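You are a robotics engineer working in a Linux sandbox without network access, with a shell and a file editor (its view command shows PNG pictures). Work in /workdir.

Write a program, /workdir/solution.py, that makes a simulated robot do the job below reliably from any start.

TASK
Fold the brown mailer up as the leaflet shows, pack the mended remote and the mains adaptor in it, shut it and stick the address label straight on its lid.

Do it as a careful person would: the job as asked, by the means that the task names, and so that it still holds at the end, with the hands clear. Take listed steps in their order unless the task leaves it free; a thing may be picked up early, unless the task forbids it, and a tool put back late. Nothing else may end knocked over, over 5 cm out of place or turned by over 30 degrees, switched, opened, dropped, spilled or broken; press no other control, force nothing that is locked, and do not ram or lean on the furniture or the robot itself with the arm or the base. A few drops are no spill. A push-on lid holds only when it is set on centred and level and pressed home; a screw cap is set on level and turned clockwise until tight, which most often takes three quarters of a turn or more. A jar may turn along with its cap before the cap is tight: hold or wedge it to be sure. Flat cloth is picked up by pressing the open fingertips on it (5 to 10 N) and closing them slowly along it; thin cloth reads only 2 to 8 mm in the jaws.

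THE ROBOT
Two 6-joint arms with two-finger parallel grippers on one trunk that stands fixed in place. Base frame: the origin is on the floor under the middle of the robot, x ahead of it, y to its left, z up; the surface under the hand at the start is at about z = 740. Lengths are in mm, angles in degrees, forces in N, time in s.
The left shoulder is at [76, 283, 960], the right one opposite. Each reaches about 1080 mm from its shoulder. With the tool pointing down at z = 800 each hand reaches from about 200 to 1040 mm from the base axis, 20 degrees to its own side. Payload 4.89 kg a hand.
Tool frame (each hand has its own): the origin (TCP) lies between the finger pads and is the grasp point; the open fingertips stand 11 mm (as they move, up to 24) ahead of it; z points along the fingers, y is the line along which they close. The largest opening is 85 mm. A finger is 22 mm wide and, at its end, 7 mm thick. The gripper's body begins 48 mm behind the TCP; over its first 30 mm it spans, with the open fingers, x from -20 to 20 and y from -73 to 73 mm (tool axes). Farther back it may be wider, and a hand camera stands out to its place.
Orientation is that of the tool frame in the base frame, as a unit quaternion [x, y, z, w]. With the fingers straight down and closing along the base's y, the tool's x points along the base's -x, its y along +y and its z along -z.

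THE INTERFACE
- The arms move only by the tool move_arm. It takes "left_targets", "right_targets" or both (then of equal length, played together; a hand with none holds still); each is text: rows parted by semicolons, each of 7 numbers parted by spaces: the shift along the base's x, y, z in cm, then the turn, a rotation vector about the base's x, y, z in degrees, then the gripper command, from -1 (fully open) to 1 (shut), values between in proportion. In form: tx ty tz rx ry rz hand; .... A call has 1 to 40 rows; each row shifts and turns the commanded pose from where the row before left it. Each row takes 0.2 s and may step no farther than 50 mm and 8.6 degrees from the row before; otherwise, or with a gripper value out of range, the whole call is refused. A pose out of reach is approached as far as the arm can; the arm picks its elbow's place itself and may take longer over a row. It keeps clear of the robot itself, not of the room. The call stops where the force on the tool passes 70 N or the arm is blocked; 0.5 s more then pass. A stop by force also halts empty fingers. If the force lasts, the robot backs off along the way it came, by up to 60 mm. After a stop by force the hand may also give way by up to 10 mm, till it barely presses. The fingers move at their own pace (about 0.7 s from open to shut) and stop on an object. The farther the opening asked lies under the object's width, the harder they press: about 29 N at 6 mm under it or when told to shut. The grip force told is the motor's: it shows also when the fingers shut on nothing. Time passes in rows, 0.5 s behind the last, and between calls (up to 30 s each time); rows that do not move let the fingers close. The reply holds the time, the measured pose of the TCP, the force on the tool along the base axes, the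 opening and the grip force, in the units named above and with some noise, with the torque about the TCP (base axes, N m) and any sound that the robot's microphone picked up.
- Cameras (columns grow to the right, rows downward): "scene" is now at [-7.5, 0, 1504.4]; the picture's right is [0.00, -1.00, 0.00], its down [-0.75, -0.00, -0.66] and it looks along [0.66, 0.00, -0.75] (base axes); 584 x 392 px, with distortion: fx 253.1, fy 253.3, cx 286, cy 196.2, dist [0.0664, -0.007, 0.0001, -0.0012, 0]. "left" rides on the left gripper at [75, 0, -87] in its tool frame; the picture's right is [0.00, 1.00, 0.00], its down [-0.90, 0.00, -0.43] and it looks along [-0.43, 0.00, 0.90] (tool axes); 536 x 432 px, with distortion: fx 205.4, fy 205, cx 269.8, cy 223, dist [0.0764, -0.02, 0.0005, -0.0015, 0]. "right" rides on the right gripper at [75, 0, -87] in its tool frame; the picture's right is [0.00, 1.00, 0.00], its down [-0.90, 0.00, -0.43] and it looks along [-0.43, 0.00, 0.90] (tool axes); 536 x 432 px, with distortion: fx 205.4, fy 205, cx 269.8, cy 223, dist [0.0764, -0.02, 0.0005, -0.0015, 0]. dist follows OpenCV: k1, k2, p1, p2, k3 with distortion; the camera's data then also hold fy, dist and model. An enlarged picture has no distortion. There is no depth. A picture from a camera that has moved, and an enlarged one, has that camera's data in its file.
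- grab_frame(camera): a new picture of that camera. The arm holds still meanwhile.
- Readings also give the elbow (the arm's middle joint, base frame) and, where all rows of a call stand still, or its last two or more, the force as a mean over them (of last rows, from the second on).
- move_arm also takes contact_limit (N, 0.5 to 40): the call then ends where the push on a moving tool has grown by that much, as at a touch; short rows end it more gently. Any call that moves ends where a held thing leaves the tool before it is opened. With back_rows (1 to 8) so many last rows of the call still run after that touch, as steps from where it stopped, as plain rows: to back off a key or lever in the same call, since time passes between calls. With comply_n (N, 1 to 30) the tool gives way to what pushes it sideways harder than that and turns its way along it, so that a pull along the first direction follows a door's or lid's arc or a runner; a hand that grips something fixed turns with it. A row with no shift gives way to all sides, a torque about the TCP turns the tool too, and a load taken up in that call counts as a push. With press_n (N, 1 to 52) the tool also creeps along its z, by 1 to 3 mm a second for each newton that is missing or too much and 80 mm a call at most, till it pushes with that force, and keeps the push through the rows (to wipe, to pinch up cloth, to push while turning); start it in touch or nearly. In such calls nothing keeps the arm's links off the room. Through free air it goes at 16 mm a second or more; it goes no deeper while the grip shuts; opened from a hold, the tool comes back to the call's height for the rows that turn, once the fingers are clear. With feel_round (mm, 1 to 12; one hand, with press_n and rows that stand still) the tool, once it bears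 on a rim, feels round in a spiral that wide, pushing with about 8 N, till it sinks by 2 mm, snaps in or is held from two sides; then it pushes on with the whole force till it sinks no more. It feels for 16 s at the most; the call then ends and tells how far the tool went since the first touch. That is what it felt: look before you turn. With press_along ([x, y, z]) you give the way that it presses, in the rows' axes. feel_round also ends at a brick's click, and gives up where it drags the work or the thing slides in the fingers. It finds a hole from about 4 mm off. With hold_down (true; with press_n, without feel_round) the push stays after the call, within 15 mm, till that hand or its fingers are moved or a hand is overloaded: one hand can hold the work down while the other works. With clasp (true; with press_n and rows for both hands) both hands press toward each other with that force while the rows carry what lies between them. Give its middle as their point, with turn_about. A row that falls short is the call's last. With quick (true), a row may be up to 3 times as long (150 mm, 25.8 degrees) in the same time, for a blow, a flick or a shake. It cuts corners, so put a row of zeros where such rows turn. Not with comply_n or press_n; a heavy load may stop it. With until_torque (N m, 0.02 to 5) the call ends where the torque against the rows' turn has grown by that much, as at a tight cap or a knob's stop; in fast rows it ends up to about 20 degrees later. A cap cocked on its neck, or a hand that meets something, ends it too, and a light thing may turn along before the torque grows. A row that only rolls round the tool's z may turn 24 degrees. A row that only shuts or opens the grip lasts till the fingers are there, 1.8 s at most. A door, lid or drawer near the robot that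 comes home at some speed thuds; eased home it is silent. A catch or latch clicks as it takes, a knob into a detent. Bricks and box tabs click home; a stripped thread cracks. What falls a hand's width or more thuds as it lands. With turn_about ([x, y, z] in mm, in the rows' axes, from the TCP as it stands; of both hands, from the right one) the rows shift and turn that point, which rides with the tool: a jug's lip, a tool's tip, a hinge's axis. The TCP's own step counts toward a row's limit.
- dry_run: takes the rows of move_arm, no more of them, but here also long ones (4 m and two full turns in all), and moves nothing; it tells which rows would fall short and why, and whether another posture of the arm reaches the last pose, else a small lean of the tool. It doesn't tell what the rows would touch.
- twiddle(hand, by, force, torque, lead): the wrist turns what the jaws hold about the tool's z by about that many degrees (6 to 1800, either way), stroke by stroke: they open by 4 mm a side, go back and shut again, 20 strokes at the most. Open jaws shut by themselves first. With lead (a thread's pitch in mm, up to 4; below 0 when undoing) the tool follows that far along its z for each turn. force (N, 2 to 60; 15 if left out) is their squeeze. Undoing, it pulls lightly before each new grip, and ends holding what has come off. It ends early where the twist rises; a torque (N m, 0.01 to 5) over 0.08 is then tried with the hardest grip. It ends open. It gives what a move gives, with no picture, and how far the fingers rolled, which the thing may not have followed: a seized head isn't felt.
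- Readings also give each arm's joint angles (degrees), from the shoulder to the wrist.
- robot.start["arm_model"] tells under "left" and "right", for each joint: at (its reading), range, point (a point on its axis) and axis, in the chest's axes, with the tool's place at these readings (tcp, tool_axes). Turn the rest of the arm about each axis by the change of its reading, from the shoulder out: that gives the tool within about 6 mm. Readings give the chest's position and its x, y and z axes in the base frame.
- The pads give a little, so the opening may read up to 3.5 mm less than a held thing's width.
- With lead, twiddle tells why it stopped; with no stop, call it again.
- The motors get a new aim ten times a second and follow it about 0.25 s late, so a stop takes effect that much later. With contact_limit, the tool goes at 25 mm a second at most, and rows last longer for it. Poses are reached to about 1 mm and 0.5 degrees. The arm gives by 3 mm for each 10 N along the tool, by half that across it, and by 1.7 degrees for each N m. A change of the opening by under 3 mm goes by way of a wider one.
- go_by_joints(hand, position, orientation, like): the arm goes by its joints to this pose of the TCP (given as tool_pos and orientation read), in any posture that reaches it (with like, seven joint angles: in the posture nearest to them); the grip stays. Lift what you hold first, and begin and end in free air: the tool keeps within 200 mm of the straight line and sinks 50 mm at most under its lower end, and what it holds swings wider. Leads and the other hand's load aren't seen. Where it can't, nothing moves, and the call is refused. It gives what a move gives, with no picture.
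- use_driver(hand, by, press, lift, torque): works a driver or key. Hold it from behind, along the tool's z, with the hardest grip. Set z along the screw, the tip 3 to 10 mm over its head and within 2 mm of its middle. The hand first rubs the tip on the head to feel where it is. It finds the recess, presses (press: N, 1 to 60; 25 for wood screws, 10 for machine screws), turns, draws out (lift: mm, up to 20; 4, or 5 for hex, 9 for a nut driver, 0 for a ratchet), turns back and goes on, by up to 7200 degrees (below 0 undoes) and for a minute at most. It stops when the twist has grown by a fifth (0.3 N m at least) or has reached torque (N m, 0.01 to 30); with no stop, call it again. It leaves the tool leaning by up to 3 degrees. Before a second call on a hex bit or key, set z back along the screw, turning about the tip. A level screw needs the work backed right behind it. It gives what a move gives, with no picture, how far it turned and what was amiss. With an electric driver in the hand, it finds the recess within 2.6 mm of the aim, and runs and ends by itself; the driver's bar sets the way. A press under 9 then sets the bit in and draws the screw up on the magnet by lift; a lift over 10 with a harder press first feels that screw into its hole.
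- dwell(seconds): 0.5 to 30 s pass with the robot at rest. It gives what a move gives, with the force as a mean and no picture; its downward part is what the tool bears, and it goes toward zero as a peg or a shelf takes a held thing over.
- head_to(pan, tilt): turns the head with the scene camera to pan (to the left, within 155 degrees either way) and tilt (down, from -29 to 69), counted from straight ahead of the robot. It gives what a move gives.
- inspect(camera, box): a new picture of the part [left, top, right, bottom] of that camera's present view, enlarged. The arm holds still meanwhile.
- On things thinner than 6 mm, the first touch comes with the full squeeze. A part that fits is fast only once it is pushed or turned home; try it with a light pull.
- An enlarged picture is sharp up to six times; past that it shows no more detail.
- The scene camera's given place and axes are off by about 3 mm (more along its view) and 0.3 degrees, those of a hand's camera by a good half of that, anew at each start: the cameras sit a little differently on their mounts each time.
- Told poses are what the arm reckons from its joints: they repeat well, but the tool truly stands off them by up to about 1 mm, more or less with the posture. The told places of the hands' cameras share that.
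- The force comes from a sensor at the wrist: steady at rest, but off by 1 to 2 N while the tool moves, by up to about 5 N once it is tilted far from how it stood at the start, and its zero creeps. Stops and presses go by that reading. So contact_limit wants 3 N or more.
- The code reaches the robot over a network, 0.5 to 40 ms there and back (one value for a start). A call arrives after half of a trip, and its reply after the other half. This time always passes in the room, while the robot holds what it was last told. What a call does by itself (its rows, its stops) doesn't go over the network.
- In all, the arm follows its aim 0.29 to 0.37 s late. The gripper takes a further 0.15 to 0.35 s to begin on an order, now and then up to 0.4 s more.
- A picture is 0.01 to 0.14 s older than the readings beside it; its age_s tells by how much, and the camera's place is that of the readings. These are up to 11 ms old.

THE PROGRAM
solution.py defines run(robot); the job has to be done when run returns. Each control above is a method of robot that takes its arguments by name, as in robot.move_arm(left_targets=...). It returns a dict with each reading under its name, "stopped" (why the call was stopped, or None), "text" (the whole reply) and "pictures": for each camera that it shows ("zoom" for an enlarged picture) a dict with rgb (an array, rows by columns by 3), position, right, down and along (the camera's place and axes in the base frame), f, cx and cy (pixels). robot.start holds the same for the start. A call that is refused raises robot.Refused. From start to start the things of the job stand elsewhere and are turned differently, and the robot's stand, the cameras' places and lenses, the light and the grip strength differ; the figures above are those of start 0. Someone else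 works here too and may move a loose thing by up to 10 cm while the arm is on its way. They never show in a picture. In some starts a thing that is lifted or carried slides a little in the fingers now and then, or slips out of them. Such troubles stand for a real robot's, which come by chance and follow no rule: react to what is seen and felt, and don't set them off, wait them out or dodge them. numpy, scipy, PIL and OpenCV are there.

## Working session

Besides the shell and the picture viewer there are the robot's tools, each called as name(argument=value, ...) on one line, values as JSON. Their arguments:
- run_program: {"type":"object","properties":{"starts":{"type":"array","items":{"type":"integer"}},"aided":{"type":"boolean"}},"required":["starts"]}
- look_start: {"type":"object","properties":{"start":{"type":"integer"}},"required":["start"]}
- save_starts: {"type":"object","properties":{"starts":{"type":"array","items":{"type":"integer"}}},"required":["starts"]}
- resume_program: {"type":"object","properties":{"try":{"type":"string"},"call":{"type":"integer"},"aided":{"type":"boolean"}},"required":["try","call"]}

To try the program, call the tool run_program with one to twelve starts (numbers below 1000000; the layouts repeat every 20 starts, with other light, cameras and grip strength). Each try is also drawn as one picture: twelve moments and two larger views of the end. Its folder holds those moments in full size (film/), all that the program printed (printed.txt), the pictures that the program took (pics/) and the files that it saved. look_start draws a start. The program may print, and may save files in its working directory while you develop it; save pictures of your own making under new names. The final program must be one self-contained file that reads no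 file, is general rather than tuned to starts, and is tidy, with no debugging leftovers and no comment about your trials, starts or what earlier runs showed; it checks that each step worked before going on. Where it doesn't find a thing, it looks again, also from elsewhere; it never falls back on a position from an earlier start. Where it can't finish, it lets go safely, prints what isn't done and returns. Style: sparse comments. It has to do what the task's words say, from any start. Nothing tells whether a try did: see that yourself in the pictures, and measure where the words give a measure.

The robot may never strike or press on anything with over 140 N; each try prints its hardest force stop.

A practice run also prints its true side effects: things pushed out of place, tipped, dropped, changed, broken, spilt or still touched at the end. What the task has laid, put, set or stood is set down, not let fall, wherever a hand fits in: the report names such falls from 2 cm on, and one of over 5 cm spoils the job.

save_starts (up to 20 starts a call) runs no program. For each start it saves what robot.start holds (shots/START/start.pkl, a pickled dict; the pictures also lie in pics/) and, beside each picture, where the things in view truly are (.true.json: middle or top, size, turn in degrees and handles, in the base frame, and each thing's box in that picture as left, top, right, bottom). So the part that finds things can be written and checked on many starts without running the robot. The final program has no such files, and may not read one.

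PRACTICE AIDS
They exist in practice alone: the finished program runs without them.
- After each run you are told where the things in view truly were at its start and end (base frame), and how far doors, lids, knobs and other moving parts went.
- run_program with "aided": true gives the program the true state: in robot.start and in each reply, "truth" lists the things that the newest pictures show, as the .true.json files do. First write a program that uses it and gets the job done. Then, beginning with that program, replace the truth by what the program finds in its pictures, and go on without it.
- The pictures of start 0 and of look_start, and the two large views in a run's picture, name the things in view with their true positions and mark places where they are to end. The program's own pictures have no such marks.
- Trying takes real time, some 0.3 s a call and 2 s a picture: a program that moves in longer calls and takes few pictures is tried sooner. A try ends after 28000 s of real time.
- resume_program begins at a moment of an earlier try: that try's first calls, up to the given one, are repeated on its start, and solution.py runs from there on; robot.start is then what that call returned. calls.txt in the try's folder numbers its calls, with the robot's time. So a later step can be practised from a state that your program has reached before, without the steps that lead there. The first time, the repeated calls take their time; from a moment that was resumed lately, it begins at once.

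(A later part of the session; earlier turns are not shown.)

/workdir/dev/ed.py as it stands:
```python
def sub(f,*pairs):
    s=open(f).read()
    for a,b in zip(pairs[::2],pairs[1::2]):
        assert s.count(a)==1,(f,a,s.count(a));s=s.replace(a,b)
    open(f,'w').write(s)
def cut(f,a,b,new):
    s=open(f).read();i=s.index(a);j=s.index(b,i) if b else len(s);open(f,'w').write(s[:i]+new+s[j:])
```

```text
truly, at the end (base frame, mm): brown mailer middle [434.0, -466.0, 741.0], turned -73.0 degrees; mended remote middle [278.0, -122.0, 748.0], turned 44.0 degrees; brown mailer inside top [438.0, -465.0, 743.0], turned -73.0 degrees; mains adaptor middle [435.0, -133.0, 751.0], turned 104.0 degrees; address label middle [450.0, -798.0, 815.0], turned -75.0 degrees; brown mailer left inner wall middle [373.0, -271.0, 741.0], turned to 0.0 degrees (shut 90.0, open 0.0); brown mailer left wall top middle [384.0, -304.0, 741.0], turned to 0.0 degrees (shut 90.0, open 0.0); brown mailer left outer wall middle [395.0, -339.0, 741.0], turned to -0.0 degrees (shut 90.0, open 0.0); brown mailer left front ear middle [311.0, -375.0, 741.0], turned to -0.0 degrees (shut 90.0, open 0.0); brown mailer left back ear middle [484.0, -321.0, 741.0], turned to 0.0 degrees (shut 90.0, open 0.0); brown mailer left lid wing middle [574.0, -303.0, 741.0], turned to 0.0 degrees (shut 90.0, open 0.0); mast saddle middle [305.0, -930.0, 748.0], turned 0.0 degrees; brown mailer front wall middle [347.0, -493.0, 741.0], turned to 0.0 degrees (shut 90.0, open 0.0); label feeder middle [486.0, -788.0, 777.0], turned -75.0 degrees; brown mailer right front ear middle [385.0, -611.0, 741.0], turned to -0.0 degrees (shut 90.0, open 0.0); brown mailer back wall middle [522.0, -439.0, 741.0], turned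 to -0.0 degrees (shut 90.0, open 0.0)
truly, parts that move: brown mailer right front ear turns from 90 (shut) to 0 (open) degrees: -0 at the start, -0 to -0 on the way, -0 at the end; brown mailer right outer wall turns from 90 (shut) to 0 (open) degrees: -0 at the start, -0 to -0 on the way, -0 at the end; brown mailer right wall top turns from 90 (shut) to 0 (open) degrees: 0 at the start, 0 to 0 on the way, 0 at the end; brown mailer front wall turns from 90 (shut) to 0 (open) degrees: 0 at the start, 0 to 0 on the way, 0 at the end; brown mailer right inner wall turns from 90 (shut) to 0 (open) degrees: 0 at the start, 0 to 0 on the way, 0 at the end; brown mailer left inner wall turns from 90 (shut) to 0 (open) degrees: 0 at the start, 0 to 0 on the way, 0 at the end; brown mailer right back ear turns from 90 (shut) to 0 (open) degrees: 0 at the start, 0 to 0 on the way, 0 at the end; brown mailer left wall top turns from 90 (shut) to 0 (open) degrees: 0 at the start, 0 to 0 on the way, 0 at the end

start 46: the program ran to its end; ended at 45 s after 15 calls; force stops 0; side effects: none; picture: runs/070_start46/film.png
truly, at the start (base frame, mm): brown mailer middle [600.0, -42.0, 741.0], turned -60.0 degrees; mended remote middle [404.0, 143.0, 748.0], turned 122.0 degrees; brown mailer inside top [604.0, -40.0, 743.0], turned -60.0 degrees; mains adaptor middle [584.0, 263.0, 751.0], turned 78.0 degrees; address label middle [891.0, -183.0, 815.0], turned -51.0 degrees; brown mailer right inner wall middle [703.0, -219.0, 741.0], turned to 0.0 degrees (shut 90.0, open 0.0); brown mailer right front ear middle [585.0, -194.0, 741.0], turned to -0.0 degrees (shut 90.0, open 0.0); brown mailer right wall top middle [686.0, -188.0, 741.0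], turned to 0.0 degrees (shut 90.0, open 0.0); brown mailer left lid wing middle [701.0, 148.0, 741.0], turned to 0.0 degrees (shut 90.0, open 0.0); brown mailer right outer wall middle [668.0, -157.0, 741.0], turned to 0.0 degrees (shut 90.0, open 0.0); brown mailer left back ear middle [616.0, 110.0, 741.0], turned to 0.0 degrees (shut 90.0, open 0.0); brown mailer tuck flap middle [832.0, 93.0, 741.0], turned to -0.0 degrees (shut 90.0, open 0.0); brown mailer right back ear middle [741.0, -104.0, 741.0], turned to 0.0 degrees (shut 90.0, open 0.0); brown mailer lid middle [757.0, 49.0, 741.0], turned to -0.0 degrees (shut 90.0, open 0.0); brown mailer front wall middle [522.0, -88.0, 741.0], turned to 0.0 degrees (shut 90.0, open 0.0); brown mailer left inner wall middle [498.0, 135.0, 741.0], turned to -0.0 degrees (shut 90.0, open 0.0)
truly, at the end (base frame, mm): brown mailer middle [600.0, -42.0, 741.0], turned -60.0 degrees; mended remote middle [404.0, 143.0, 748.0], turned 122.0 degrees; brown mailer inside top [604.0, -40.0, 743.0], turned -60.0 degrees; address label middle [891.0, -183.0, 815.0], turned -51.0 degrees; brown mailer left inner wall middle [498.0, 135.0, 741.0], turned to -0.0 degrees (shut 90.0, open 0.0); brown mailer left wall top middle [515.0, 104.0, 741.0], turned to -0.0 degrees (shut 90.0, open 0.0); brown mailer left front ear middle [460.0, 19.0, 741.0], turned to -0.0 degrees (shut 90.0, open 0.0); brown mailer left outer wall middle [533.0, 73.0, 741.0], turned to -0.0 degrees (shut 90.0, open 0.0); brown mailer left back ear middle [616.0, 110.0, 741.0], turned to 0.0 degrees (shut 90.0, open 0.0); brown mailer front wall middle [522.0, -88.0, 741.0], turned to 0.0 degrees (shut 90.0, open 0.0); brown mailer left lid wing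 middle [701.0, 148.0, 741.0], turned to 0.0 degrees (shut 90.0, open 0.0); brown mailer back wall middle [680.0, 4.0, 741.0], turned to -0.0 degrees (shut 90.0, open 0.0); brown mailer lid middle [757.0, 49.0, 741.0], turned to -0.0 degrees (shut 90.0, open 0.0); brown mailer right front ear middle [585.0, -194.0, 741.0], turned to -0.0 degrees (shut 90.0, open 0.0); brown mailer right outer wall middle [668.0, -157.0, 741.0], turned to 0.0 degrees (shut 90.0, open 0.0); brown mailer right back ear middle [741.0, -104.0, 741.0], turned to 0.0 degrees (shut 90.0, open 0.0)
truly, parts that move: brown mailer right inner wall turns from 90 (shut) to 0 (open) degrees: 0 at the start, 0 to 0 on the way, 0 at the end; brown mailer right front ear turns from 90 (shut) to 0 (open) degrees: -0 at the start, -0 to -0 on the way, -0 at the end; brown mailer right wall top turns from 90 (shut) to 0 (open) degrees: 0 at the start, 0 to 0 on the way, 0 at the end; brown mailer left lid wing turns from 90 (shut) to 0 (open) degrees: 0 at the start, 0 to 0 on the way, 0 at the end; brown mailer right outer wall turns from 90 (shut) to 0 (open) degrees: 0 at the start, 0 to 0 on the way, 0 at the end; brown mailer left back ear turns from 90 (shut) to 0 (open) degrees: 0 at the start, 0 to 0 on the way, 0 at the end; brown mailer tuck flap turns from 90 (shut) to 0 (open) degrees: -0 at the start, -0 to -0 on the way, -0 at the end; brown mailer right back ear turns from 90 (shut) to 0 (open) degrees: 0 at the start, 0 to 0 on the way, 0 at the end

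start 48: the program ran to its end; ended at 45 s after 15 calls; force stops 0; side effects: none; picture: runs/070_start48/film.png
truly, at the start (base frame, mm): brown mailer middle [694.0, -54.0, 741.0], turned -23.0 degrees; mended remote middle [385.0, 111.0, 748.0], turned 142.0 degrees; brown mailer inside top [696.0, -50.0, 743.0], turned -23.0 degrees; mains adaptor middle [551.0, 254.0, 751.0], turned -39.0 degrees; address label middle [863.0, -321.0, 815.0], turned -38.0 degrees; brown mailer left lid wing middle [662.0, 158.0, 741.0], turned to 0.0 degrees (shut 90.0, open 0.0); brown mailer left back ear middle [616.0, 78.0, 741.0], turned to 0.0 degrees (shut 90.0, open 0.0); brown mailer front wall middle [658.0, -138.0, 741.0], turned to 0.0 degrees (shut 90.0, open 0.0); brown mailer left inner wall middle [506.0, 27.0, 741.0], turned to 0.0 degrees (shut 90.0, open 0.0); brown mailer left wall top middle [538.0, 13.0, 741.0], turned to 0.0 degrees (shut 90.0, open 0.0); brown mailer left outer wall middle [571.0, -1.0, 741.0], turned to -0.0 degrees (shut 90.0, open 0.0); brown mailer left front ear middle [545.0, -88.0, 741.0], turned to -0.0 degrees (shut 90.0, open 0.0); brown mailer right front ear middle [772.0, -186.0, 741.0], turned to -0.0 degrees (shut 90.0, open 0.0); brown mailer lid middle [766.0, 113.0, 741.0], turned to -0.0 degrees (shut 90.0, open 0.0); brown mailer tuck flap middle [800.0, 192.0, 741.0], turned to -0.0 degrees (shut 90.0, open 0.0); brown mailer back wall middle [730.0, 30.0, 741.0], turned to -0.0 degrees (shut 90.0, open 0.0)
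truly, at the end (base frame, mm): brown mailer middle [694.0, -54.0, 741.0], turned -23.0 degrees; mended remote middle [385.0, 111.0, 748.0], turned 142.0 degrees; brown mailer inside top [696.0, -50.0, 743.0], turned -23.0 degrees; mains adaptor middle [551.0, 254.0, 751.0], turned -39.0 degrees; address label middle [863.0, -321.0, 815.0], turned -38.0 degrees; brown mailer left inner wall middle [506.0, 27.0, 741.0], turned to 0.0 degrees (shut 90.0, open 0.0); brown mailer left wall top middle [538.0, 13.0, 741.0], turned to 0.0 degrees (shut 90.0, open 0.0); brown mailer left outer wall middle [571.0, -1.0, 741.0], turned to -0.0 degrees (shut 90.0, open 0.0); brown mailer left back ear middle [616.0, 78.0, 741.0], turned to 0.0 degrees (shut 90.0, open 0.0); brown mailer left front ear middle [545.0, -88.0, 741.0], turned to -0.0 degrees (shut 90.0, open 0.0); brown mailer left lid wing middle [662.0, 158.0, 741.0], turned to 0.0 degrees (shut 90.0, open 0.0); brown mailer back wall middle [730.0, 30.0, 741.0], turned to -0.0 degrees (shut 90.0, open 0.0); brown mailer front wall middle [658.0, -138.0, 741.0], turned to 0.0 degrees (shut 90.0, open 0.0); brown mailer lid middle [766.0, 113.0, 741.0], turned to -0.0 degrees (shut 90.0, open 0.0); brown mailer tuck flap middle [800.0, 192.0, 741.0], turned to -0.0 degrees (shut 90.0, open 0.0)
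truly, parts that move: brown mailer left lid wing turns from 90 (shut) to 0 (open) degrees: 0 at the start, 0 to 0 on the way, 0 at the end; brown mailer left back ear turns from 90 (shut) to 0 (open) degrees: 0 at the start, 0 to 0 on the way, 0 at the end; brown mailer front wall turns from 90 (shut) to 0 (open) degrees: 0 at the start, 0 to 0 on the way, 0 at the end; brown mailer left inner wall turns from 90 (shut) to 0 (open) degrees: 0 at the start, 0 to 0 on the way, 0 at the end; brown mailer left wall top turns from 90 (shut) to 0 (open) degrees: 0 at the start, 0 to 0 on the way, 0 at the end; brown mailer left outer wall turns from 90 (shut) to 0 (open) degrees: -0 at the start, -0 to -0 on the way, -0 at the end; brown mailer left front ear turns from 90 (shut) to 0 (open) degrees: -0 at the start, -0 to -0 on the way, -0 at the end; brown mailer right front ear turns from 90 (shut) to 0 (open) degrees: -0 at the start, -0 to -0 on the way, -0 at the end

start 50: the program ran to its end; ended at 46 s after 15 calls; force stops 0; side effects: none; picture: runs/070_start50/film.png
truly, at the start (base frame, mm): brown mailer middle [554.0, 16.0, 741.0], turned -70.0 degrees; mended remote middle [372.0, 117.0, 748.0], turned 158.0 degrees; brown mailer inside top [558.0, 18.0, 743.0], turned -70.0 degrees; mains adaptor middle [628.0, 246.0, 751.0], turned 155.0 degrees; address label middle [910.0, -223.0, 815.0], turned -34.0 degrees; brown mailer right inner wall middle [624.0, -176.0, 741.0], turned to 0.0 degrees (shut 90.0, open 0.0); brown mailer right wall top middle [612.0, -143.0, 741.0], turned to 0.0 degrees (shut 90.0, open 0.0); brown mailer right outer wall middle [600.0, -109.0, 741.0], turned to -0.0 degrees (shut 90.0, open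 0.0); brown mailer right back ear middle [681.0, -69.0, 741.0], turned to 0.0 degrees (shut 90.0, open 0.0); brown mailer right front ear middle [512.0, -131.0, 741.0], turned to -0.0 degrees (shut 90.0, open 0.0); brown mailer left lid wing middle [686.0, 186.0, 741.0], turned to 0.0 degrees (shut 90.0, open 0.0); brown mailer left back ear middle [596.0, 164.0, 741.0], turned to 0.0 degrees (shut 90.0, open 0.0); brown mailer right lid wing middle [764.0, -28.0, 741.0], turned to 0.0 degrees (shut 90.0, open 0.0); brown mailer back wall middle [640.0, 48.0, 741.0], turned to -0.0 degrees (shut 90.0, open 0.0); brown mailer left inner wall middle [483.0, 208.0, 741.0], turned to 0.0 degrees (shut 90.0, open 0.0); brown mailer front wall middle [468.0, -15.0, 741.0], turned to 0.0 degrees (shut 90.0, open 0.0)
truly, at the end (base frame, mm): brown mailer middle [554.0, 16.0, 741.0], turned -70.0 degrees; mended remote middle [372.0, 117.0, 748.0], turned 158.0 degrees; brown mailer inside top [558.0, 18.0, 743.0], turned -70.0 degrees; mains adaptor middle [628.0, 246.0, 751.0], turned 155.0 degrees; address label middle [910.0, -223.0, 815.0], turned -34.0 degrees; brown mailer left front ear middle [427.0, 101.0, 741.0], turned to -0.0 degrees (shut 90.0, open 0.0); brown mailer left wall top middle [495.0, 175.0, 741.0], turned to 0.0 degrees (shut 90.0, open 0.0); brown mailer left outer wall middle [508.0, 142.0, 741.0], turned to -0.0 degrees (shut 90.0, open 0.0); brown mailer left inner wall middle [483.0, 208.0, 741.0], turned to 0.0 degrees (shut 90.0, open 0.0); brown mailer front wall middle [468.0, -15.0, 741.0], turned to 0.0 degrees (shut 90.0, open 0.0); brown mailer left back ear middle [596.0, 164.0, 741.0], turned to 0.0 degrees (shut 90.0, open 0.0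); brown mailer back wall middle [640.0, 48.0, 741.0], turned to -0.0 degrees (shut 90.0, open 0.0); brown mailer right front ear middle [512.0, -131.0, 741.0], turned to -0.0 degrees (shut 90.0, open 0.0); brown mailer right outer wall middle [600.0, -109.0, 741.0], turned to -0.0 degrees (shut 90.0, open 0.0); brown mailer left lid wing middle [686.0, 186.0, 741.0], turned to 0.0 degrees (shut 90.0, open 0.0); brown mailer right wall top middle [612.0, -143.0, 741.0], turned to 0.0 degrees (shut 90.0, open 0.0)
truly, parts that move: brown mailer right inner wall turns from 90 (shut) to 0 (open) degrees: 0 at the start, 0 to 0 on the way, 0 at the end; brown mailer right wall top turns from 90 (shut) to 0 (open) degrees: 0 at the start, 0 to 0 on the way, 0 at the end; brown mailer right outer wall turns from 90 (shut) to 0 (open) degrees: -0 at the start, -0 to -0 on the way, -0 at the end; brown mailer right back ear turns from 90 (shut) to 0 (open) degrees: 0 at the start, 0 to 0 on the way, 0 at the end; brown mailer right front ear turns from 90 (shut) to 0 (open) degrees: -0 at the start, -0 to -0 on the way, -0 at the end; brown mailer left lid wing turns from 90 (shut) to 0 (open) degrees: 0 at the start, 0 to 0 on the way, 0 at the end; brown mailer left back ear turns from 90 (shut) to 0 (open) degrees: 0 at the start, 0 to 0 on the way, 0 at the end; brown mailer right lid wing turns from 90 (shut) to 0 (open) degrees: 0 at the start, 0 to 0 on the way, 0 at the end

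start 51: the program ran to its end; ended at 45 s after 15 calls; force stops 0; side effects: none; picture: runs/070_start51/film.png
truly, at the start (base frame, mm): brown mailer middle [689.0, 23.0, 741.0], turned -65.0 degrees; mended remote middle [463.0, 136.0, 748.0], turned -38.0 degrees; brown mailer inside top [692.0, 24.0, 743.0], turned -65.0 degrees; mains adaptor middle [722.0, 306.0, 751.0], turned 27.0 degrees; address label middle [953.0, -178.0, 815.0], turned -77.0 degrees; brown mailer right front ear middle [659.0, -128.0, 741.0], turned to -0.0 degrees (shut 90.0, open 0.0); brown mailer right outer wall middle [745.0, -98.0, 741.0], turned to -0.0 degrees (shut 90.0, open 0.0); brown mailer front wall middle [606.0, -16.0, 741.0], turned to 0.0 degrees (shut 90.0, open 0.0); brown mailer right wall top middle [760.0, -131.0, 741.0], turned to 0.0 degrees (shut 90.0, open 0.0); brown mailer right inner wall middle [775.0, -163.0, 741.0], turned to 0.0 degrees (shut 90.0, open 0.0); brown mailer right back ear middle [823.0, -51.0, 741.0], turned to 0.0 degrees (shut 90.0, open 0.0); brown mailer left inner wall middle [602.0, 208.0, 741.0], turned to 0.0 degrees (shut 90.0, open 0.0); brown mailer back wall middle [772.0, 61.0, 741.0], turned to -0.0 degrees (shut 90.0, open 0.0); brown mailer left front ear middle [555.0, 97.0, 741.0], turned to -0.0 degrees (shut 90.0, open 0.0); brown mailer left wall top middle [617.0, 176.0, 741.0], turned to 0.0 degrees (shut 90.0, open 0.0); brown mailer left outer wall middle [632.0, 143.0, 741.0], turned to -0.0 degrees (shut 90.0, open 0.0)
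truly, at the end (base frame, mm): brown mailer middle [689.0, 23.0, 741.0], turned -65.0 degrees; mended remote middle [463.0, 136.0, 748.0], turned -38.0 degrees; brown mailer inside top [692.0, 24.0, 743.0], turned -65.0 degrees; mains adaptor middle [722.0, 306.0, 751.0], turned 27.0 degrees; address label middle [953.0, -178.0, 815.0], turned -77.0 degrees; brown mailer left front ear middle [555.0, 97.0, 741.0], turned to -0.0 degrees (shut 90.0, open 0.0); brown mailer left inner wall middle [602.0, 208.0, 741.0], turned to 0.0 degrees (shut 90.0, open 0.0); brown mailer left wall top middle [617.0, 176.0, 741.0], turned to 0.0 degrees (shut 90.0, open 0.0); brown mailer left outer wall middle [632.0, 143.0, 741.0], turned to -0.0 degrees (shut 90.0, open 0.0); brown mailer front wall middle [606.0, -16.0, 741.0], turned to 0.0 degrees (shut 90.0, open 0.0); brown mailer left back ear middle [718.0, 173.0, 741.0], turned to 0.0 degrees (shut 90.0, open 0.0); brown mailer back wall middle [772.0, 61.0, 741.0], turned to -0.0 degrees (shut 90.0, open 0.0); brown mailer right front ear middle [659.0, -128.0, 741.0], turned to -0.0 degrees (shut 90.0, open 0.0); brown mailer left lid wing middle [806.0, 202.0, 741.0], turned to 0.0 degrees (shut 90.0, open 0.0); brown mailer right outer wall middle [745.0, -98.0, 741.0], turned to -0.0 degrees (shut 90.0, open 0.0); brown mailer lid middle [853.0, 99.0, 741.0], turned to -0.0 degrees (shut 90.0, open 0.0)
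truly, parts that move: brown mailer right front ear turns from 90 (shut) to 0 (open) degrees: -0 at the start, -0 to -0 on the way, -0 at the end; brown mailer right outer wall turns from 90 (shut) to 0 (open) degrees: -0 at the start, -0 to -0 on the way, -0 at the end; brown mailer front wall turns from 90 (shut) to 0 (open) degrees: 0 at the start, 0 to 0 on the way, 0 at the end; brown mailer right wall top turns from 90 (shut) to 0 (open) degrees: 0 at the start, 0 to 0 on the way, 0 at the end; brown mailer right inner wall turns from 90 (shut) to 0 (open) degrees: 0 at the start, 0 to 0 on the way, 0 at the end; brown mailer right back ear turns from 90 (shut) to 0 (open) degrees: 0 at the start, 0 to 0 on the way, 0 at the end; brown mailer left inner wall turns from 90 (shut) to 0 (open) degrees: 0 at the start, 0 to 0 on the way, 0 at the end; brown mailer back wall turns from 90 (shut) to 0 (open) degrees: -0 at the start, -0 to -0 on the way, -0 at the end
```

```bash
cd /workdir; ls runs | tail -15; tail -30 runs/070_start43/log.txt | cut -c1-250
```

```text
068_start52
068_start53
068_start55
068_start59
069_start13
070_start43
070_start46
070_start48
070_start49
070_start50
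070_start51
070_start53
070_start63
070_start69
070_start72
survey/survey #11 t9 [2.2 1.6]-1.0>[1.8 0.1]-0.6 0.98/1016
survey r[0.7 -1.7]+0.1 a[-1.8 -2.2]-1.1 l[-0.1 -2.]+0.1 mounts [0.8 2.3 0.1 -0.1 0. -0.3] [1.6 2.3 0.5 -0. 0.2 -0.]
lution.py", line 1119, in park
 self.pick(grip)
 ~~~~~~~~~^^^^^^
 File "solution.py", line 1076, in pick
 fit = self.refit(hand, name)
 File "solution.py", line 1711, in refit
 fit=super().refit(hand,name);out(' refit #%d %s g%d %s %.2f/%d'%(s.robot.n,name,s.arms.gap(hand),err(fit.frame,name,180),fit.share(),len(fit.found)));return fit
 File "solution.py", line 1067, in refit
 return max((fit_item(views, last.moved(0, v), name) for v in sorted(range(-75, 76, 15), key=abs)), key=lambda fit: fit.found.sum())
 File "solution.py", line 1067, in <lambda>
 return max((fit_item(views, last.moved(0, v), name) for v in sorted(range(-75, 76, 15), key=abs)), key=lambda fit: fit.found.sum())
 ^^^^^^^^^
AttributeError: 'NoneType' object has no attribute 'found'
```

```bash
cd /workdir/dev; wc -l *.py; cat mk.sh; cat dbg.py
```

```text
   289 core.py
   247 core2.py
    17 data.py
   102 dbg.py
    58 dbg_old.py
    52 e.py
    21 e1.py
    22 e10.py
    18 e11.py
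    33 e2.py
    17 e3.py
    22 e4.py
    31 e5.py
    12 e6.py
     9 e7.py
    11 e8.py
    19 e9.py
     7 ed.py
    69 fake.py
    50 feas.py
    52 feas2.py
   226 find.py
   274 fold.py
    19 gr.py
   450 job.py
    18 lay.py
    79 lib0.py
    15 mont.py
    25 off.py
    28 ortho.py
    64 pack.py
   167 plan.py
    32 res.py
   104 see.py
    20 sil.py
     9 t1.py
     5 t10.py
    23 t11.py
    16 t12.py
     9 t13.py
    10 t14.py
    15 t15.py
    24 t16.py
     8 t17.py
    16 t18.py
     9 t19.py
     9 t2.py
    11 t20.py
     6 t21.py
    33 t22.py
    35 t23.py
    16 t24.py
    21 t25.py
    12 t3.py
    16 t4.py
     8 t5.py
    14 t6.py
    13 t7.py
    34 t8.py
     7 t9.py
     9 tri.py
   384 work.py
    28 x.py
  3479 total
#!/bin/bash
# usage: mk.sh [extra files]   (dbg for the logging wrapper)
cd /workdir/dev; cat core.py see.py find.py plan.py work.py job.py $(for f in "$@"; do echo $f.py; done) > ../solution.py; python3 -c "import ast;ast.parse(open('../solution.py').read())"; wc -l ../solution.py


import pickle,sys,time,traceback
np.set_printoptions(precision=1,suppress=True,linewidth=200)
SHORT={'right':'R','left':'L','front':'f','back':'b','ear':'E','wall':'W','inner':'i','outer':'o','top':'t','lid':'Lid','wing':'w','tuck':'T','flap':''}
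TRUTH={};ANG={};SEEN={};FULL={'remote':'mended remote','adaptor':'mains adaptor','label':'address label','box':'brown mailer'};REC=[];DEV=[None]
def out(s,f='log.txt'):
    s=re.sub(r' +',' ',s).replace('[ ','[').replace(' ]',']');open(f,'a').write(s+'\n')
    if f=='log.txt': out('** '+s,'detail.txt')
def where(k=3):
    f=sys._getframe();names=[]
    while f and f.f_code.co_name!='run': names.append(f.f_code.co_name);f=f.f_back
    return '/'.join([n for n in names[::-1] if n not in('attempt','g','where','move','_play','confirm','begin','look','look_over','wait','fit_mailer','<listcomp>','slow','fit_item','__init__','note')][-k:])
def thing(n):
    t=TRUTH.get(FULL[n]);return t and Frame(*t['centre'][:2],740.,t['yaw'])
def err(f,n,per=360):
    t=thing(n);return '%s%+.1f'%(f.local(t.o)[:2],wrap(t.yaw-f.yaw,per)) if t and f else '-'
class Spy:
    def __init__(s,r):
        s.r=r;s.start=r.start;s.Refused=r.Refused;s.n=0;s.see(r.start);s.t=0
    def see(s,r):
        for t in r.get('truth') or []:
            was=TRUTH.get(t['name'])
            if was and t['name'] in FULL.values() and np.linalg.norm(vec(*was['centre'])-t['centre'])>9 and 'drag' not in where(9) and not(DEV[0] and DEV[0].load) and not(t['name'].startswith('addr') and 'label' in where(9)):
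                out('  JUMP #%d %s %s %s->%s yaw %s->%s'%(s.n,where(),t['name'],was['centre'],t['centre'],was['yaw'],t['yaw']))
            TRUTH[t['name']]=t
            if 'now' in t and t['name'].startswith('brown'): ANG[''.join(SHORT[w] for w in t['name'].split()[2:])]=t['now']
    def __getattr__(s,k):
        f=getattr(s.r,k)
        def g(**kw):
            r=f(**kw);s.n+=1;s.see(r);job=DEV[0]
            if k=='dry_run' and 'fall short' in r['text']: out('  dry #%d %s %s'%(s.n,where(),r['text'][:130]))
            if k=='dry_run' or 'time_s' not in r: return r
            s.t=r['time_s'];o='#%d t%.0f %s'%(s.n,s.t,where())
            b=job.box or HERE
            for h in HANDS:
                if h+'_targets' in kw or job.holder and job.holder[0]==h:
                    R=Rotation.from_quat(r[h+'_orientation']).as_matrix();gap=min(85,r[h+'_finger_gap'])
                    o+=' %s%s F%s g%.1f'%(h[0],b.local(r[h+'_tool_pos']+R[:,2]*tip_reach(gap)),np.round(vec(*r[h+'_wrist_force'])@b.R).astype(int),gap)
            if thing('box'): o+=' box'+err(b,'box')
            for q,v in sorted(ANG.items()):
                if abs(v-SEEN.get(q,0))>1.4: o+=' %s=%.0f'%(q,v);SEEN[q]=v
            if job.load and FULL[job.load.name] in TRUTH:
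                h=job.load.hand;R=Rotation.from_quat(r[h+'_orientation']).as_matrix();t=TRUTH[FULL[job.load.name]]
                o+=' load%s tilt%s'%((vec(*t['centre'])-r[h+'_tool_pos'])@R,t['tilt'])
            if 'label' in where(9) and FULL['label'] in TRUTH:
                t=TRUTH[FULL['label']];o+=' lab%s%+.0f/%s z%s'%(b.local(t['centre']),wrap(t['yaw']-b.yaw),t['tilt'],t['foot_top_z'])
            if r.get('stopped'): o+=' STOP '+r['stopped'][11:70]
            out(o+' '+r.get('heard',''),'detail.txt')
            if r.get('stopped') and 'left the tool' not in r['stopped'] and 'touch' not in where(): out('  !STOP #%d %s %s'%(s.n,where(),r['stopped'][:110]))
            if 'thud' in r.get('heard',''): out('  !HEARD #%d %s %s'%(s.n,where(),r['heard']))
            for q in r:
                if 'short' in q or 'reach' in q: out('  !#%d %s %s: %s'%(s.n,where(),q[:50],str(r[q])[:100]))
            return r
        return g
KEYS={'front':'fW','back':'bW','lid':'Lid','flap':'T'}
for s_,n_ in((-1,'L'),(1,'R')): KEYS.update({('wing',s_):n_+'Lidw',('wall',s_):n_+'oW',('inner',s_):n_+'iW'})
SUBST=True;T0=time.time()
class Dev(Job):
    def look(s,hands=HANDS):
        views=super().look(hands);n=s.robot.n
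        REC.append(dict(where=where(9),pics=[(n-len(hands)+1+k,h) for k,h in enumerate(hands)],shapes=s.arms.shapes(),mounts=dict(s.mounts),angles=dict(s.angles),
            box=s.box and (*s.box.o,s.box.yaw),table=(*s.site.table.o,s.site.table.yaw),truth=dict(TRUTH),ang=dict(ANG),
            tools={h:(s.arms.pose(h).p,s.arms.pose(h).R,s.arms.gap(h)) for h in HANDS},load=s.load and vars(s.load)))
        pickle.dump(REC,open('rec.pkl','wb'));return views
    def fit_mailer(s,views,guess,**k):
        fit=super().fit_mailer(views,guess,**k);o='%s #%d t%.0f %s>%s %.2f/%d'%(where(2),s.robot.n,s.robot.t,err(guess,'box'),err(fit.frame,'box'),fit.share(),len(fit.found));t=thing('box')
        if SUBST and t and s.box and guess.offset(t,100)<14 and (fit.frame.offset(t,100)>5 or fit.share()<.76):
            o+=' SUBST?'
        out(o,'log.txt' if 'SUBST' in o or not fit.share()>.8 or not t or fit.frame.offset(t,100)>4 or not s.box else 'detail.txt');return fit
    def overview(s):
        views=super().overview()
        if s.loose: out('  read #%d '%s.robot.n+' '.join('%s %d/%d'%(KEYS[n],s.angles.get(n,0),ANG.get(KEYS[n],0)) for n in s.loose))
        return views
    def label_on_lid(s):
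        f=super().label_on_lid();out('  label seen %s%+.1f err %s'%(s.box.local(f.o)[:2],wrap(f.yaw-s.box.yaw),err(f,'label')));return f
    def survey(s):
        super().survey();site=s.site
        out('survey %s mounts %s %s'%(' '.join(n[0]+err(f,n,360 if n=='label' else 180) for n,f in [*site.items.items(),('label',site.label)]),s.mounts['left'],s.mounts['right']))
    def attempt(s,stage,what,*a):
        super().attempt(stage,what,*a)
        now={k:round(v) for k,v in ANG.items()};ch=' '.join('%s=%d'%(k,v) for k,v in now.items() if abs(v-s.last.get(k,0))>4);s.last=now
        out('== %s #%d t%.0f %s'%(what,s.robot.n,s.robot.t,ch));out('wall %.0f'%(time.time()-T0),'detail.txt');out('grip %s %s'%(s.arms.reply['left_grip_force'],s.arms.reply['right_grip_force']),'detail.txt')
        if stage==6 and thing('box'): out('   '+' '.join('%s%s%+.0f/%s'%(n[0],thing('box').local(TRUTH[FULL[n]]['centre']),wrap(thing(n).yaw-thing('box').yaw),TRUTH[FULL[n]]['tilt']) for n in('remote','adaptor','label') if thing(n)))
    last={}
    def drag(s,places):
        was=s.box;super().drag(places);out('drag #%d by %s%+.0f left %s%+.1f'%(s.robot.n,was.local(places[-1].o)[:2],wrap(places[-1].yaw-was.yaw),places[-1].local(s.box.o)[:2],wrap(s.box.yaw-places[-1].yaw)))
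    def park(s,name,zone):
        super().park(name,zone);out('parked #%d %s %s'%(s.robot.n,name,err(s.site.items[name],name,180)))
    def refit(s,hand,name):
        fit=super().refit(hand,name);out('  refit #%d %s g%d %s %.2f/%d'%(s.robot.n,name,s.arms.gap(hand),err(fit.frame,name,180),fit.share(),len(fit.found)));return fit
_fit_item=fit_item
def fit_item(views,guess,name):
    fit=_fit_item(views,guess,name)
    if 'refit' not in where(9): out('  %s %s %s %.2f/%d'%(where(1),name,err(fit.frame,name,180),fit.share(),len(fit.found)),'log.txt' if not fit.share()>.7 else 'detail.txt');return fit
def print(*a): out('PRINT #%d '%DEV[0].robot.n+' '.join(map(str,a)))
_run=run;_Job=Job
def Job(robot):
    DEV[0]=Dev(Spy(robot));return DEV[0]
def run(robot):
    try: _run(robot)
    except Exception: out(traceback.format_exc()[-900:])
```

```bash
cd /workdir/dev; python3 - <<'E'
from ed import *
sub('dbg.py',"else 'detail.txt');return fit\ndef print","else 'detail.txt')\n    return fit\ndef print")
E
./mk.sh dbg; cat core.py
```

```text
1723 ../solution.py
import contextlib
import itertools
import math
import re

import cv2
import numpy as np
from scipy.spatial.transform import Rotation

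HANDS = ('left', 'right')
HAND, SIDE = {-1: 'left', 1: 'right'}, {'left': -1, 'right': 1}
SHOULDER = {'left': np.array([60.0, 420.0, 960.0]), 'right': np.array([60.0, -420.0, 960.0])}
UP = np.array([0.0, 0.0, 1.0])
DOWN = np.diag([-1.0, 1.0, -1.0])


class Slip(Exception):
    """A step went wrong and may be tried again."""


class Balk(Slip):
    """An arm could not take a pose."""


class Trouble(Exception):
    """The job cannot go on."""


def vec(*a):
    return np.array(a, float)


def unit(v):
    return np.asarray(v, float) / np.linalg.norm(v)


def sin(a):
    return np.sin(np.radians(a))


def cos(a):
    return np.cos(np.radians(a))


def wrap(a, period=360.0):
    return (a + period / 2) % period - period / 2


def between(stops, step):
    """The stops, filled in with points no farther apart than step."""
    return np.vstack([stops[:1], *(np.linspace(a, b, 2 + int(math.dist(a, b) / step))[1:] for a, b in zip(stops, stops[1:]))])


def turn(x=0.0, y=0.0, z=0.0):
    return Rotation.from_rotvec([x, y, z], degrees=True).as_matrix()


def rotvec(R):
    return Rotation.from_matrix(R).as_rotvec(degrees=True)


def attitude(lean_x=0.0, lean_y=0.0, twist=0.0):
    """Tool axes for a hand whose body leans towards +x and +y. At twist 0 its camera is on the -x side."""
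    return turn(-lean_y, lean_x) @ turn(z=twist) @ DOWN


def leans(hand, pose):
    """The arguments of attitude that give this pose, with the twist inside the wrist's range."""
    body = -pose.R[:, 2]
    side = math.hypot(body[0], body[1])
    lean = body[:2] / max(side, 1e-9) * math.degrees(math.atan2(side, body[2]))
    middle = math.degrees(heading(hand, pose)[0][0])
    return vec(*lean, middle + wrap(-rotvec(attitude(*lean).T @ pose.R)[2] - middle))


def heading(hand, pose):
    """Which way the plane of the arm points, and how far the wrist is from the shoulder."""
    dx, dy, _ = np.split(pose.p - 242 * pose.R[..., 2] - SHOULDER[hand], 3, -1)
    span = np.maximum(np.hypot(dx, dy), 135)
    return np.arctan2(dy, dx) - SIDE[hand] * np.arcsin(134 / span), span


def tip_reach(gap):
    """How far the fingertips stand ahead of the TCP."""
    return math.sqrt(57.15 ** 2 - (max(gap, 0.0) / 2 - 5.2) ** 2) - 32.9


class Pose:
    def __init__(self, p, R, gap):
        self.p, self.R, self.gap = np.asarray(p, float), R, gap

    def shifted(self, d):
        return Pose(self.p + d, self.R, self.gap)

    def opened(self, gap):
        return Pose(self.p, self.R, gap)

    def row(self, to):
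        grip = np.clip(1 - to.gap / 42.5, -1, 1)
        return ' '.join('%.4f' % v for v in (*(to.p - self.p) / 10, *rotvec(to.R @ self.R.T), grip))


class Frame:
    """A place on the table with a heading."""

    def __init__(self, x, y, z, yaw):
        self.o, self.yaw = vec(x, y, z), yaw
        self.R = vec((cos(yaw), -sin(yaw), 0), (sin(yaw), cos(yaw), 0), UP)

    def at(self, p):
        return self.o + np.asarray(p, float) @ self.R.T

    def local(self, p):
        return (np.asarray(p, float) - self.o) @ self.R

    def pose(self, p, R, gap=0.0, x=0.0, y=0.0, z=0.0):
        """The pose that puts the point (x, y, z), counted from between the fingertips, at p."""
        R = self.R @ R
        return Pose(self.at(p) - R @ vec(x, y, z + tip_reach(gap)), R, gap)

    def carry(self, pose):
        return Pose(self.at(pose.p), self.R @ pose.R, pose.gap)

    def moved(self, u, v, yaw=0.0):
        return Frame(*self.at((u, v, 0)), self.yaw + yaw)

    def toward(self, other, share):
        return Frame(*self.o + (other.o - self.o) * share, self.yaw + wrap(other.yaw - self.yaw) * share)

    def offset(self, other, lever=200.0, period=360.0):
        return np.linalg.norm(self.o - other.o) + lever * abs(math.radians(wrap(self.yaw - other.yaw, period)))


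HERE = Frame(0, 0, 0, 0)


def stack(poses):
    return Pose([pose.p for pose in poses], np.array([pose.R for pose in poses]), max(pose.gap for pose in poses))


HAND_BALLS = vec((0, 45, -60, 24), (0, -45, -60, 24), (0, 0, -70, 30), (0, 0, -112, 40), (0, 0, -150, 42), (0, 0, -195, 44),
                 (0, 0, -242, 48), (0, 0, -268, 44), (82, 0, -98, 25), (50, 0, -105, 22), (-33, 0, -102, 25))
WRIST = 10


def dot(a, b):
    return (a * b).sum(-1, keepdims=True)


def balls(hand, pose):
    """The hand and its arm as rows of x, y, z, radius, and the room left to itself and its joints' limits. Takes stacks of poses too."""
    side, base, wrist = SIDE[hand], SHOULDER[hand], pose.p - 242 * pose.R[..., 2]
    pan, span = heading(hand, pose)
    ahead = np.cos(pan) * (1, 0, 0) + np.sin(pan) * (0, 1, 0)
    across = side * np.cross(UP, ahead)
    link = side * np.cross(pose.R[..., 2], across)
    bend = np.sqrt(dot(link, link)) + 1e-9
    link = link / bend
    knuckle = wrist - 100 * link
    x, z = dot(knuckle - base, ahead), dot(knuckle - base, UP)
    reach = np.hypot(x, z)
    near = np.clip(reach, 40, 816)
    rise = np.arctan2(z, x) + np.arccos((425 ** 2 + near ** 2 - 392 ** 2) / (850 * near))
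    elbow = base + 425 * (ahead * np.cos(rise) + UP * np.sin(rise))
    pitch = 90 + np.degrees(np.arccos((near ** 2 - 425 ** 2 - 392 ** 2) / (850 * 392)) - rise + np.arctan2(dot(link, UP), dot(link, ahead)))
    roll = np.degrees(np.arccos(np.clip(-dot(pose.R[..., 0], link), -1, 1)))
    room = np.min([span - 180, reach - 155, 812 - reach, 4 * (271 - pitch), 4 * (172 - roll), 300 * (bend - 0.25)], 0)[..., 0]

    local = np.vstack([[(0, k * (pose.gap / 2 + y), z, r) for k in (-1, 1) for y, z, r in ((3, 9, 14), (12, -20, 20))], HAND_BALLS])
    parts = [(wrist - k * link, 46) for k in (50, 100, 125)] + [(knuckle - k * across, 50) for k in (60, 127)]
    parts += [(p, 46) for p in np.linspace(knuckle - 127 * across, elbow + 7 * across, 7)]
    parts += [(p, 76) for p in np.linspace(elbow + 160 * across, base + 138 * across, 7)]
    centres = np.concatenate([pose.p[..., None, :] + local[:, :3] @ np.swapaxes(pose.R, -1, -2), np.stack([p for p, _ in parts], -2)], -2)
    shape = np.concatenate([centres, 0 * centres[..., :1] + vec(*local[:, 3], *[r for _, r in parts])[:, None]], -1)
    return shape, np.minimum(room, spacing(shape[..., :18, :], shape[..., -4:, :]) - 7)


def spacing(a, b):
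    a, b = a[..., :, None, :], b[..., None, :, :]
    return (np.linalg.norm(a[..., :3] - b[..., :3], axis=-1) - a[..., 3] - b[..., 3]).min((-1, -2))


def targets(poses):
    return {hand + '_targets': ';'.join(map(Pose.row, path, path[1:])) for hand, path in poses.items()}


class Arms:
    def __init__(self, robot):
        self.robot = robot
        self.reply, self.clicks, self.pinned = robot.start, 0, None
        self.aim, self.balked = {h: self.pose(h) for h in HANDS}, {h: [] for h in HANDS}

    def pose(self, hand):
        R = Rotation.from_quat(self.reply[hand + '_orientation']).as_matrix()
        return Pose(self.reply[hand + '_tool_pos'], R, self.gap(hand))

    def gap(self, hand):
        return min(85.0, self.reply[hand + '_finger_gap'])

    def tip(self, hand):
        now = self.pose(hand)
        return now.p + now.R[:, 2] * tip_reach(now.gap)

    def force(self, hand):
        return vec(*self.reply[hand + '_wrist_force'])

    def shapes(self):
        return np.vstack([balls(h, self.pose(h))[0] for h in HANDS])

    def sync(self, hand):
        self.aim[hand] = self.pose(hand).opened(self.aim[hand].gap)

    def spread(self, paths, step):
        poses = {h: [self.aim[h]] for h in paths}
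        for i in range(max(map(len, paths.values()))):
            legs = {h: np.array([(*e.p, *leans(h, e), e.gap) for e in (poses[h][-1], p[min(i, len(p) - 1)])]) for h, p in paths.items()}
            n = math.ceil(max(max(np.linalg.norm((b - a)[:3]) / step, (math.hypot(*(b - a)[3:5]) + abs(b - a)[5]) / min(8.4, 2.5 + step / 2), 1)
                              for a, b in legs.values()) - 1e-6)
            for h, (a, b) in legs.items():
                poses[h] += [Pose(x[:3], attitude(*x[3:6]), x[6]) for x in np.linspace(a, b, n + 1)[1:]]
        return poses

    def can(self, paths):
        """Whether the robot itself finds the paths within its reach."""
        poses = {h: [p[k] for k in np.linspace(0, len(p) - 1, min(len(p), 41), dtype=int)] for h, p in self.spread(paths, 40.0).items()}
        return 'fall short' not in self.robot.dry_run(**targets(poses))['text']

    def _play(self, paths, step, options):
        poses = self.spread(paths, step)
        for k in range(0, max(map(len, poses.values())) - 1, 40):
            self.reply = self.robot.move_arm(**targets({h: p[k:k + 41] for h, p in poses.items()}), **options)
            self.clicks += self.reply.get('heard', '').count('click')
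            stopped = self.reply['stopped'] or ' '.join('%s %s' % item for item in self.reply.items() if 'out of reach' in item[0])
            if stopped:
                row = re.search(r'row (\d+)', stopped)
                done = k + (int(row.group(1)) if row else 1)
                for h, p in poses.items():
                    self.aim[h] = self.pose(h).opened(p[done].gap)
                return stopped, {h: p[done:] for h, p in poses.items()}
        self.aim.update({h: p[-1] for h, p in poses.items()})
        return None, None

    def move(self, paths, step=40.0, **options):
        """Plays lists of poses, one list a hand, in step with each other. Returns why it stopped, if it did."""
        paths = {h: p if isinstance(p, list) else [p] for h, p in paths.items()}
        jolts = 0
        for _ in range(5):
            hand, newtons = self.pinned or (None, 0)
            if hand and hand not in paths and self.force(hand)[2] < newtons / 2:
                self.sync(hand)
                self.pin(hand, newtons)
            stopped, paths = self._play(paths, step, options)
            jolted = bool(stopped) and '(%s hand): the force on the tool passed' % hand in stopped
            jolts += jolted
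            if not (jolted and jolts == 1 or stopped and 'left the tool' in stopped):
                break
        if stopped and 'passed its limit' in stopped:
            raise Slip('a hand ran into something')
        if stopped and re.search('out of reach|blocked', stopped):
            for h in paths:
                self.balked[h] += [balls(h, self.pose(h))[0][WRIST, :3]] * (h + ' hand' in stopped)
            raise Balk('an arm could not get there')
        return stopped

    def settle(self, hand, goal, step=40.0):
        """Feels its way through free air to a pose and takes out what error is left."""
        if self.move({hand: goal}, step, contact_limit=7):
            raise Slip('something is in the way of the %s hand' % hand)
        if np.linalg.norm(self.pose(hand).p - goal.p) > 0.9:
            self.sync(hand)
            self.move({hand: goal})

    def touch(self, hand, goal, limit=4.0):
        return self.move({hand: goal}, 2.0, contact_limit=limit) is not None

    def pin(self, hand, newtons):
        """Keeps a hand pressing down while the other one works. The press is taken up again if a jolt ends it."""
        self.pinned = None
        self.move({hand: [self.aim[hand]] * 4}, press_n=newtons, press_along=[0.0, 0.0, -1.0], hold_down=True)
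        now, self.pinned = self.pose(hand), (hand, newtons)
        self.aim[hand] = Pose(now.p - 0.15 * newtons * (UP + now.R[:, 2] * now.R[2, 2]), self.aim[hand].R, self.aim[hand].gap)

    def grip(self, hand, gap):
        self.aim[hand] = self.aim[hand].opened(gap)
        self.move({hand: [self.aim[hand]] * 2})

    def wait(self, seconds):
        self.reply = self.robot.dwell(seconds=seconds)
        self.clicks += self.reply.get('heard', '').count('click')
```

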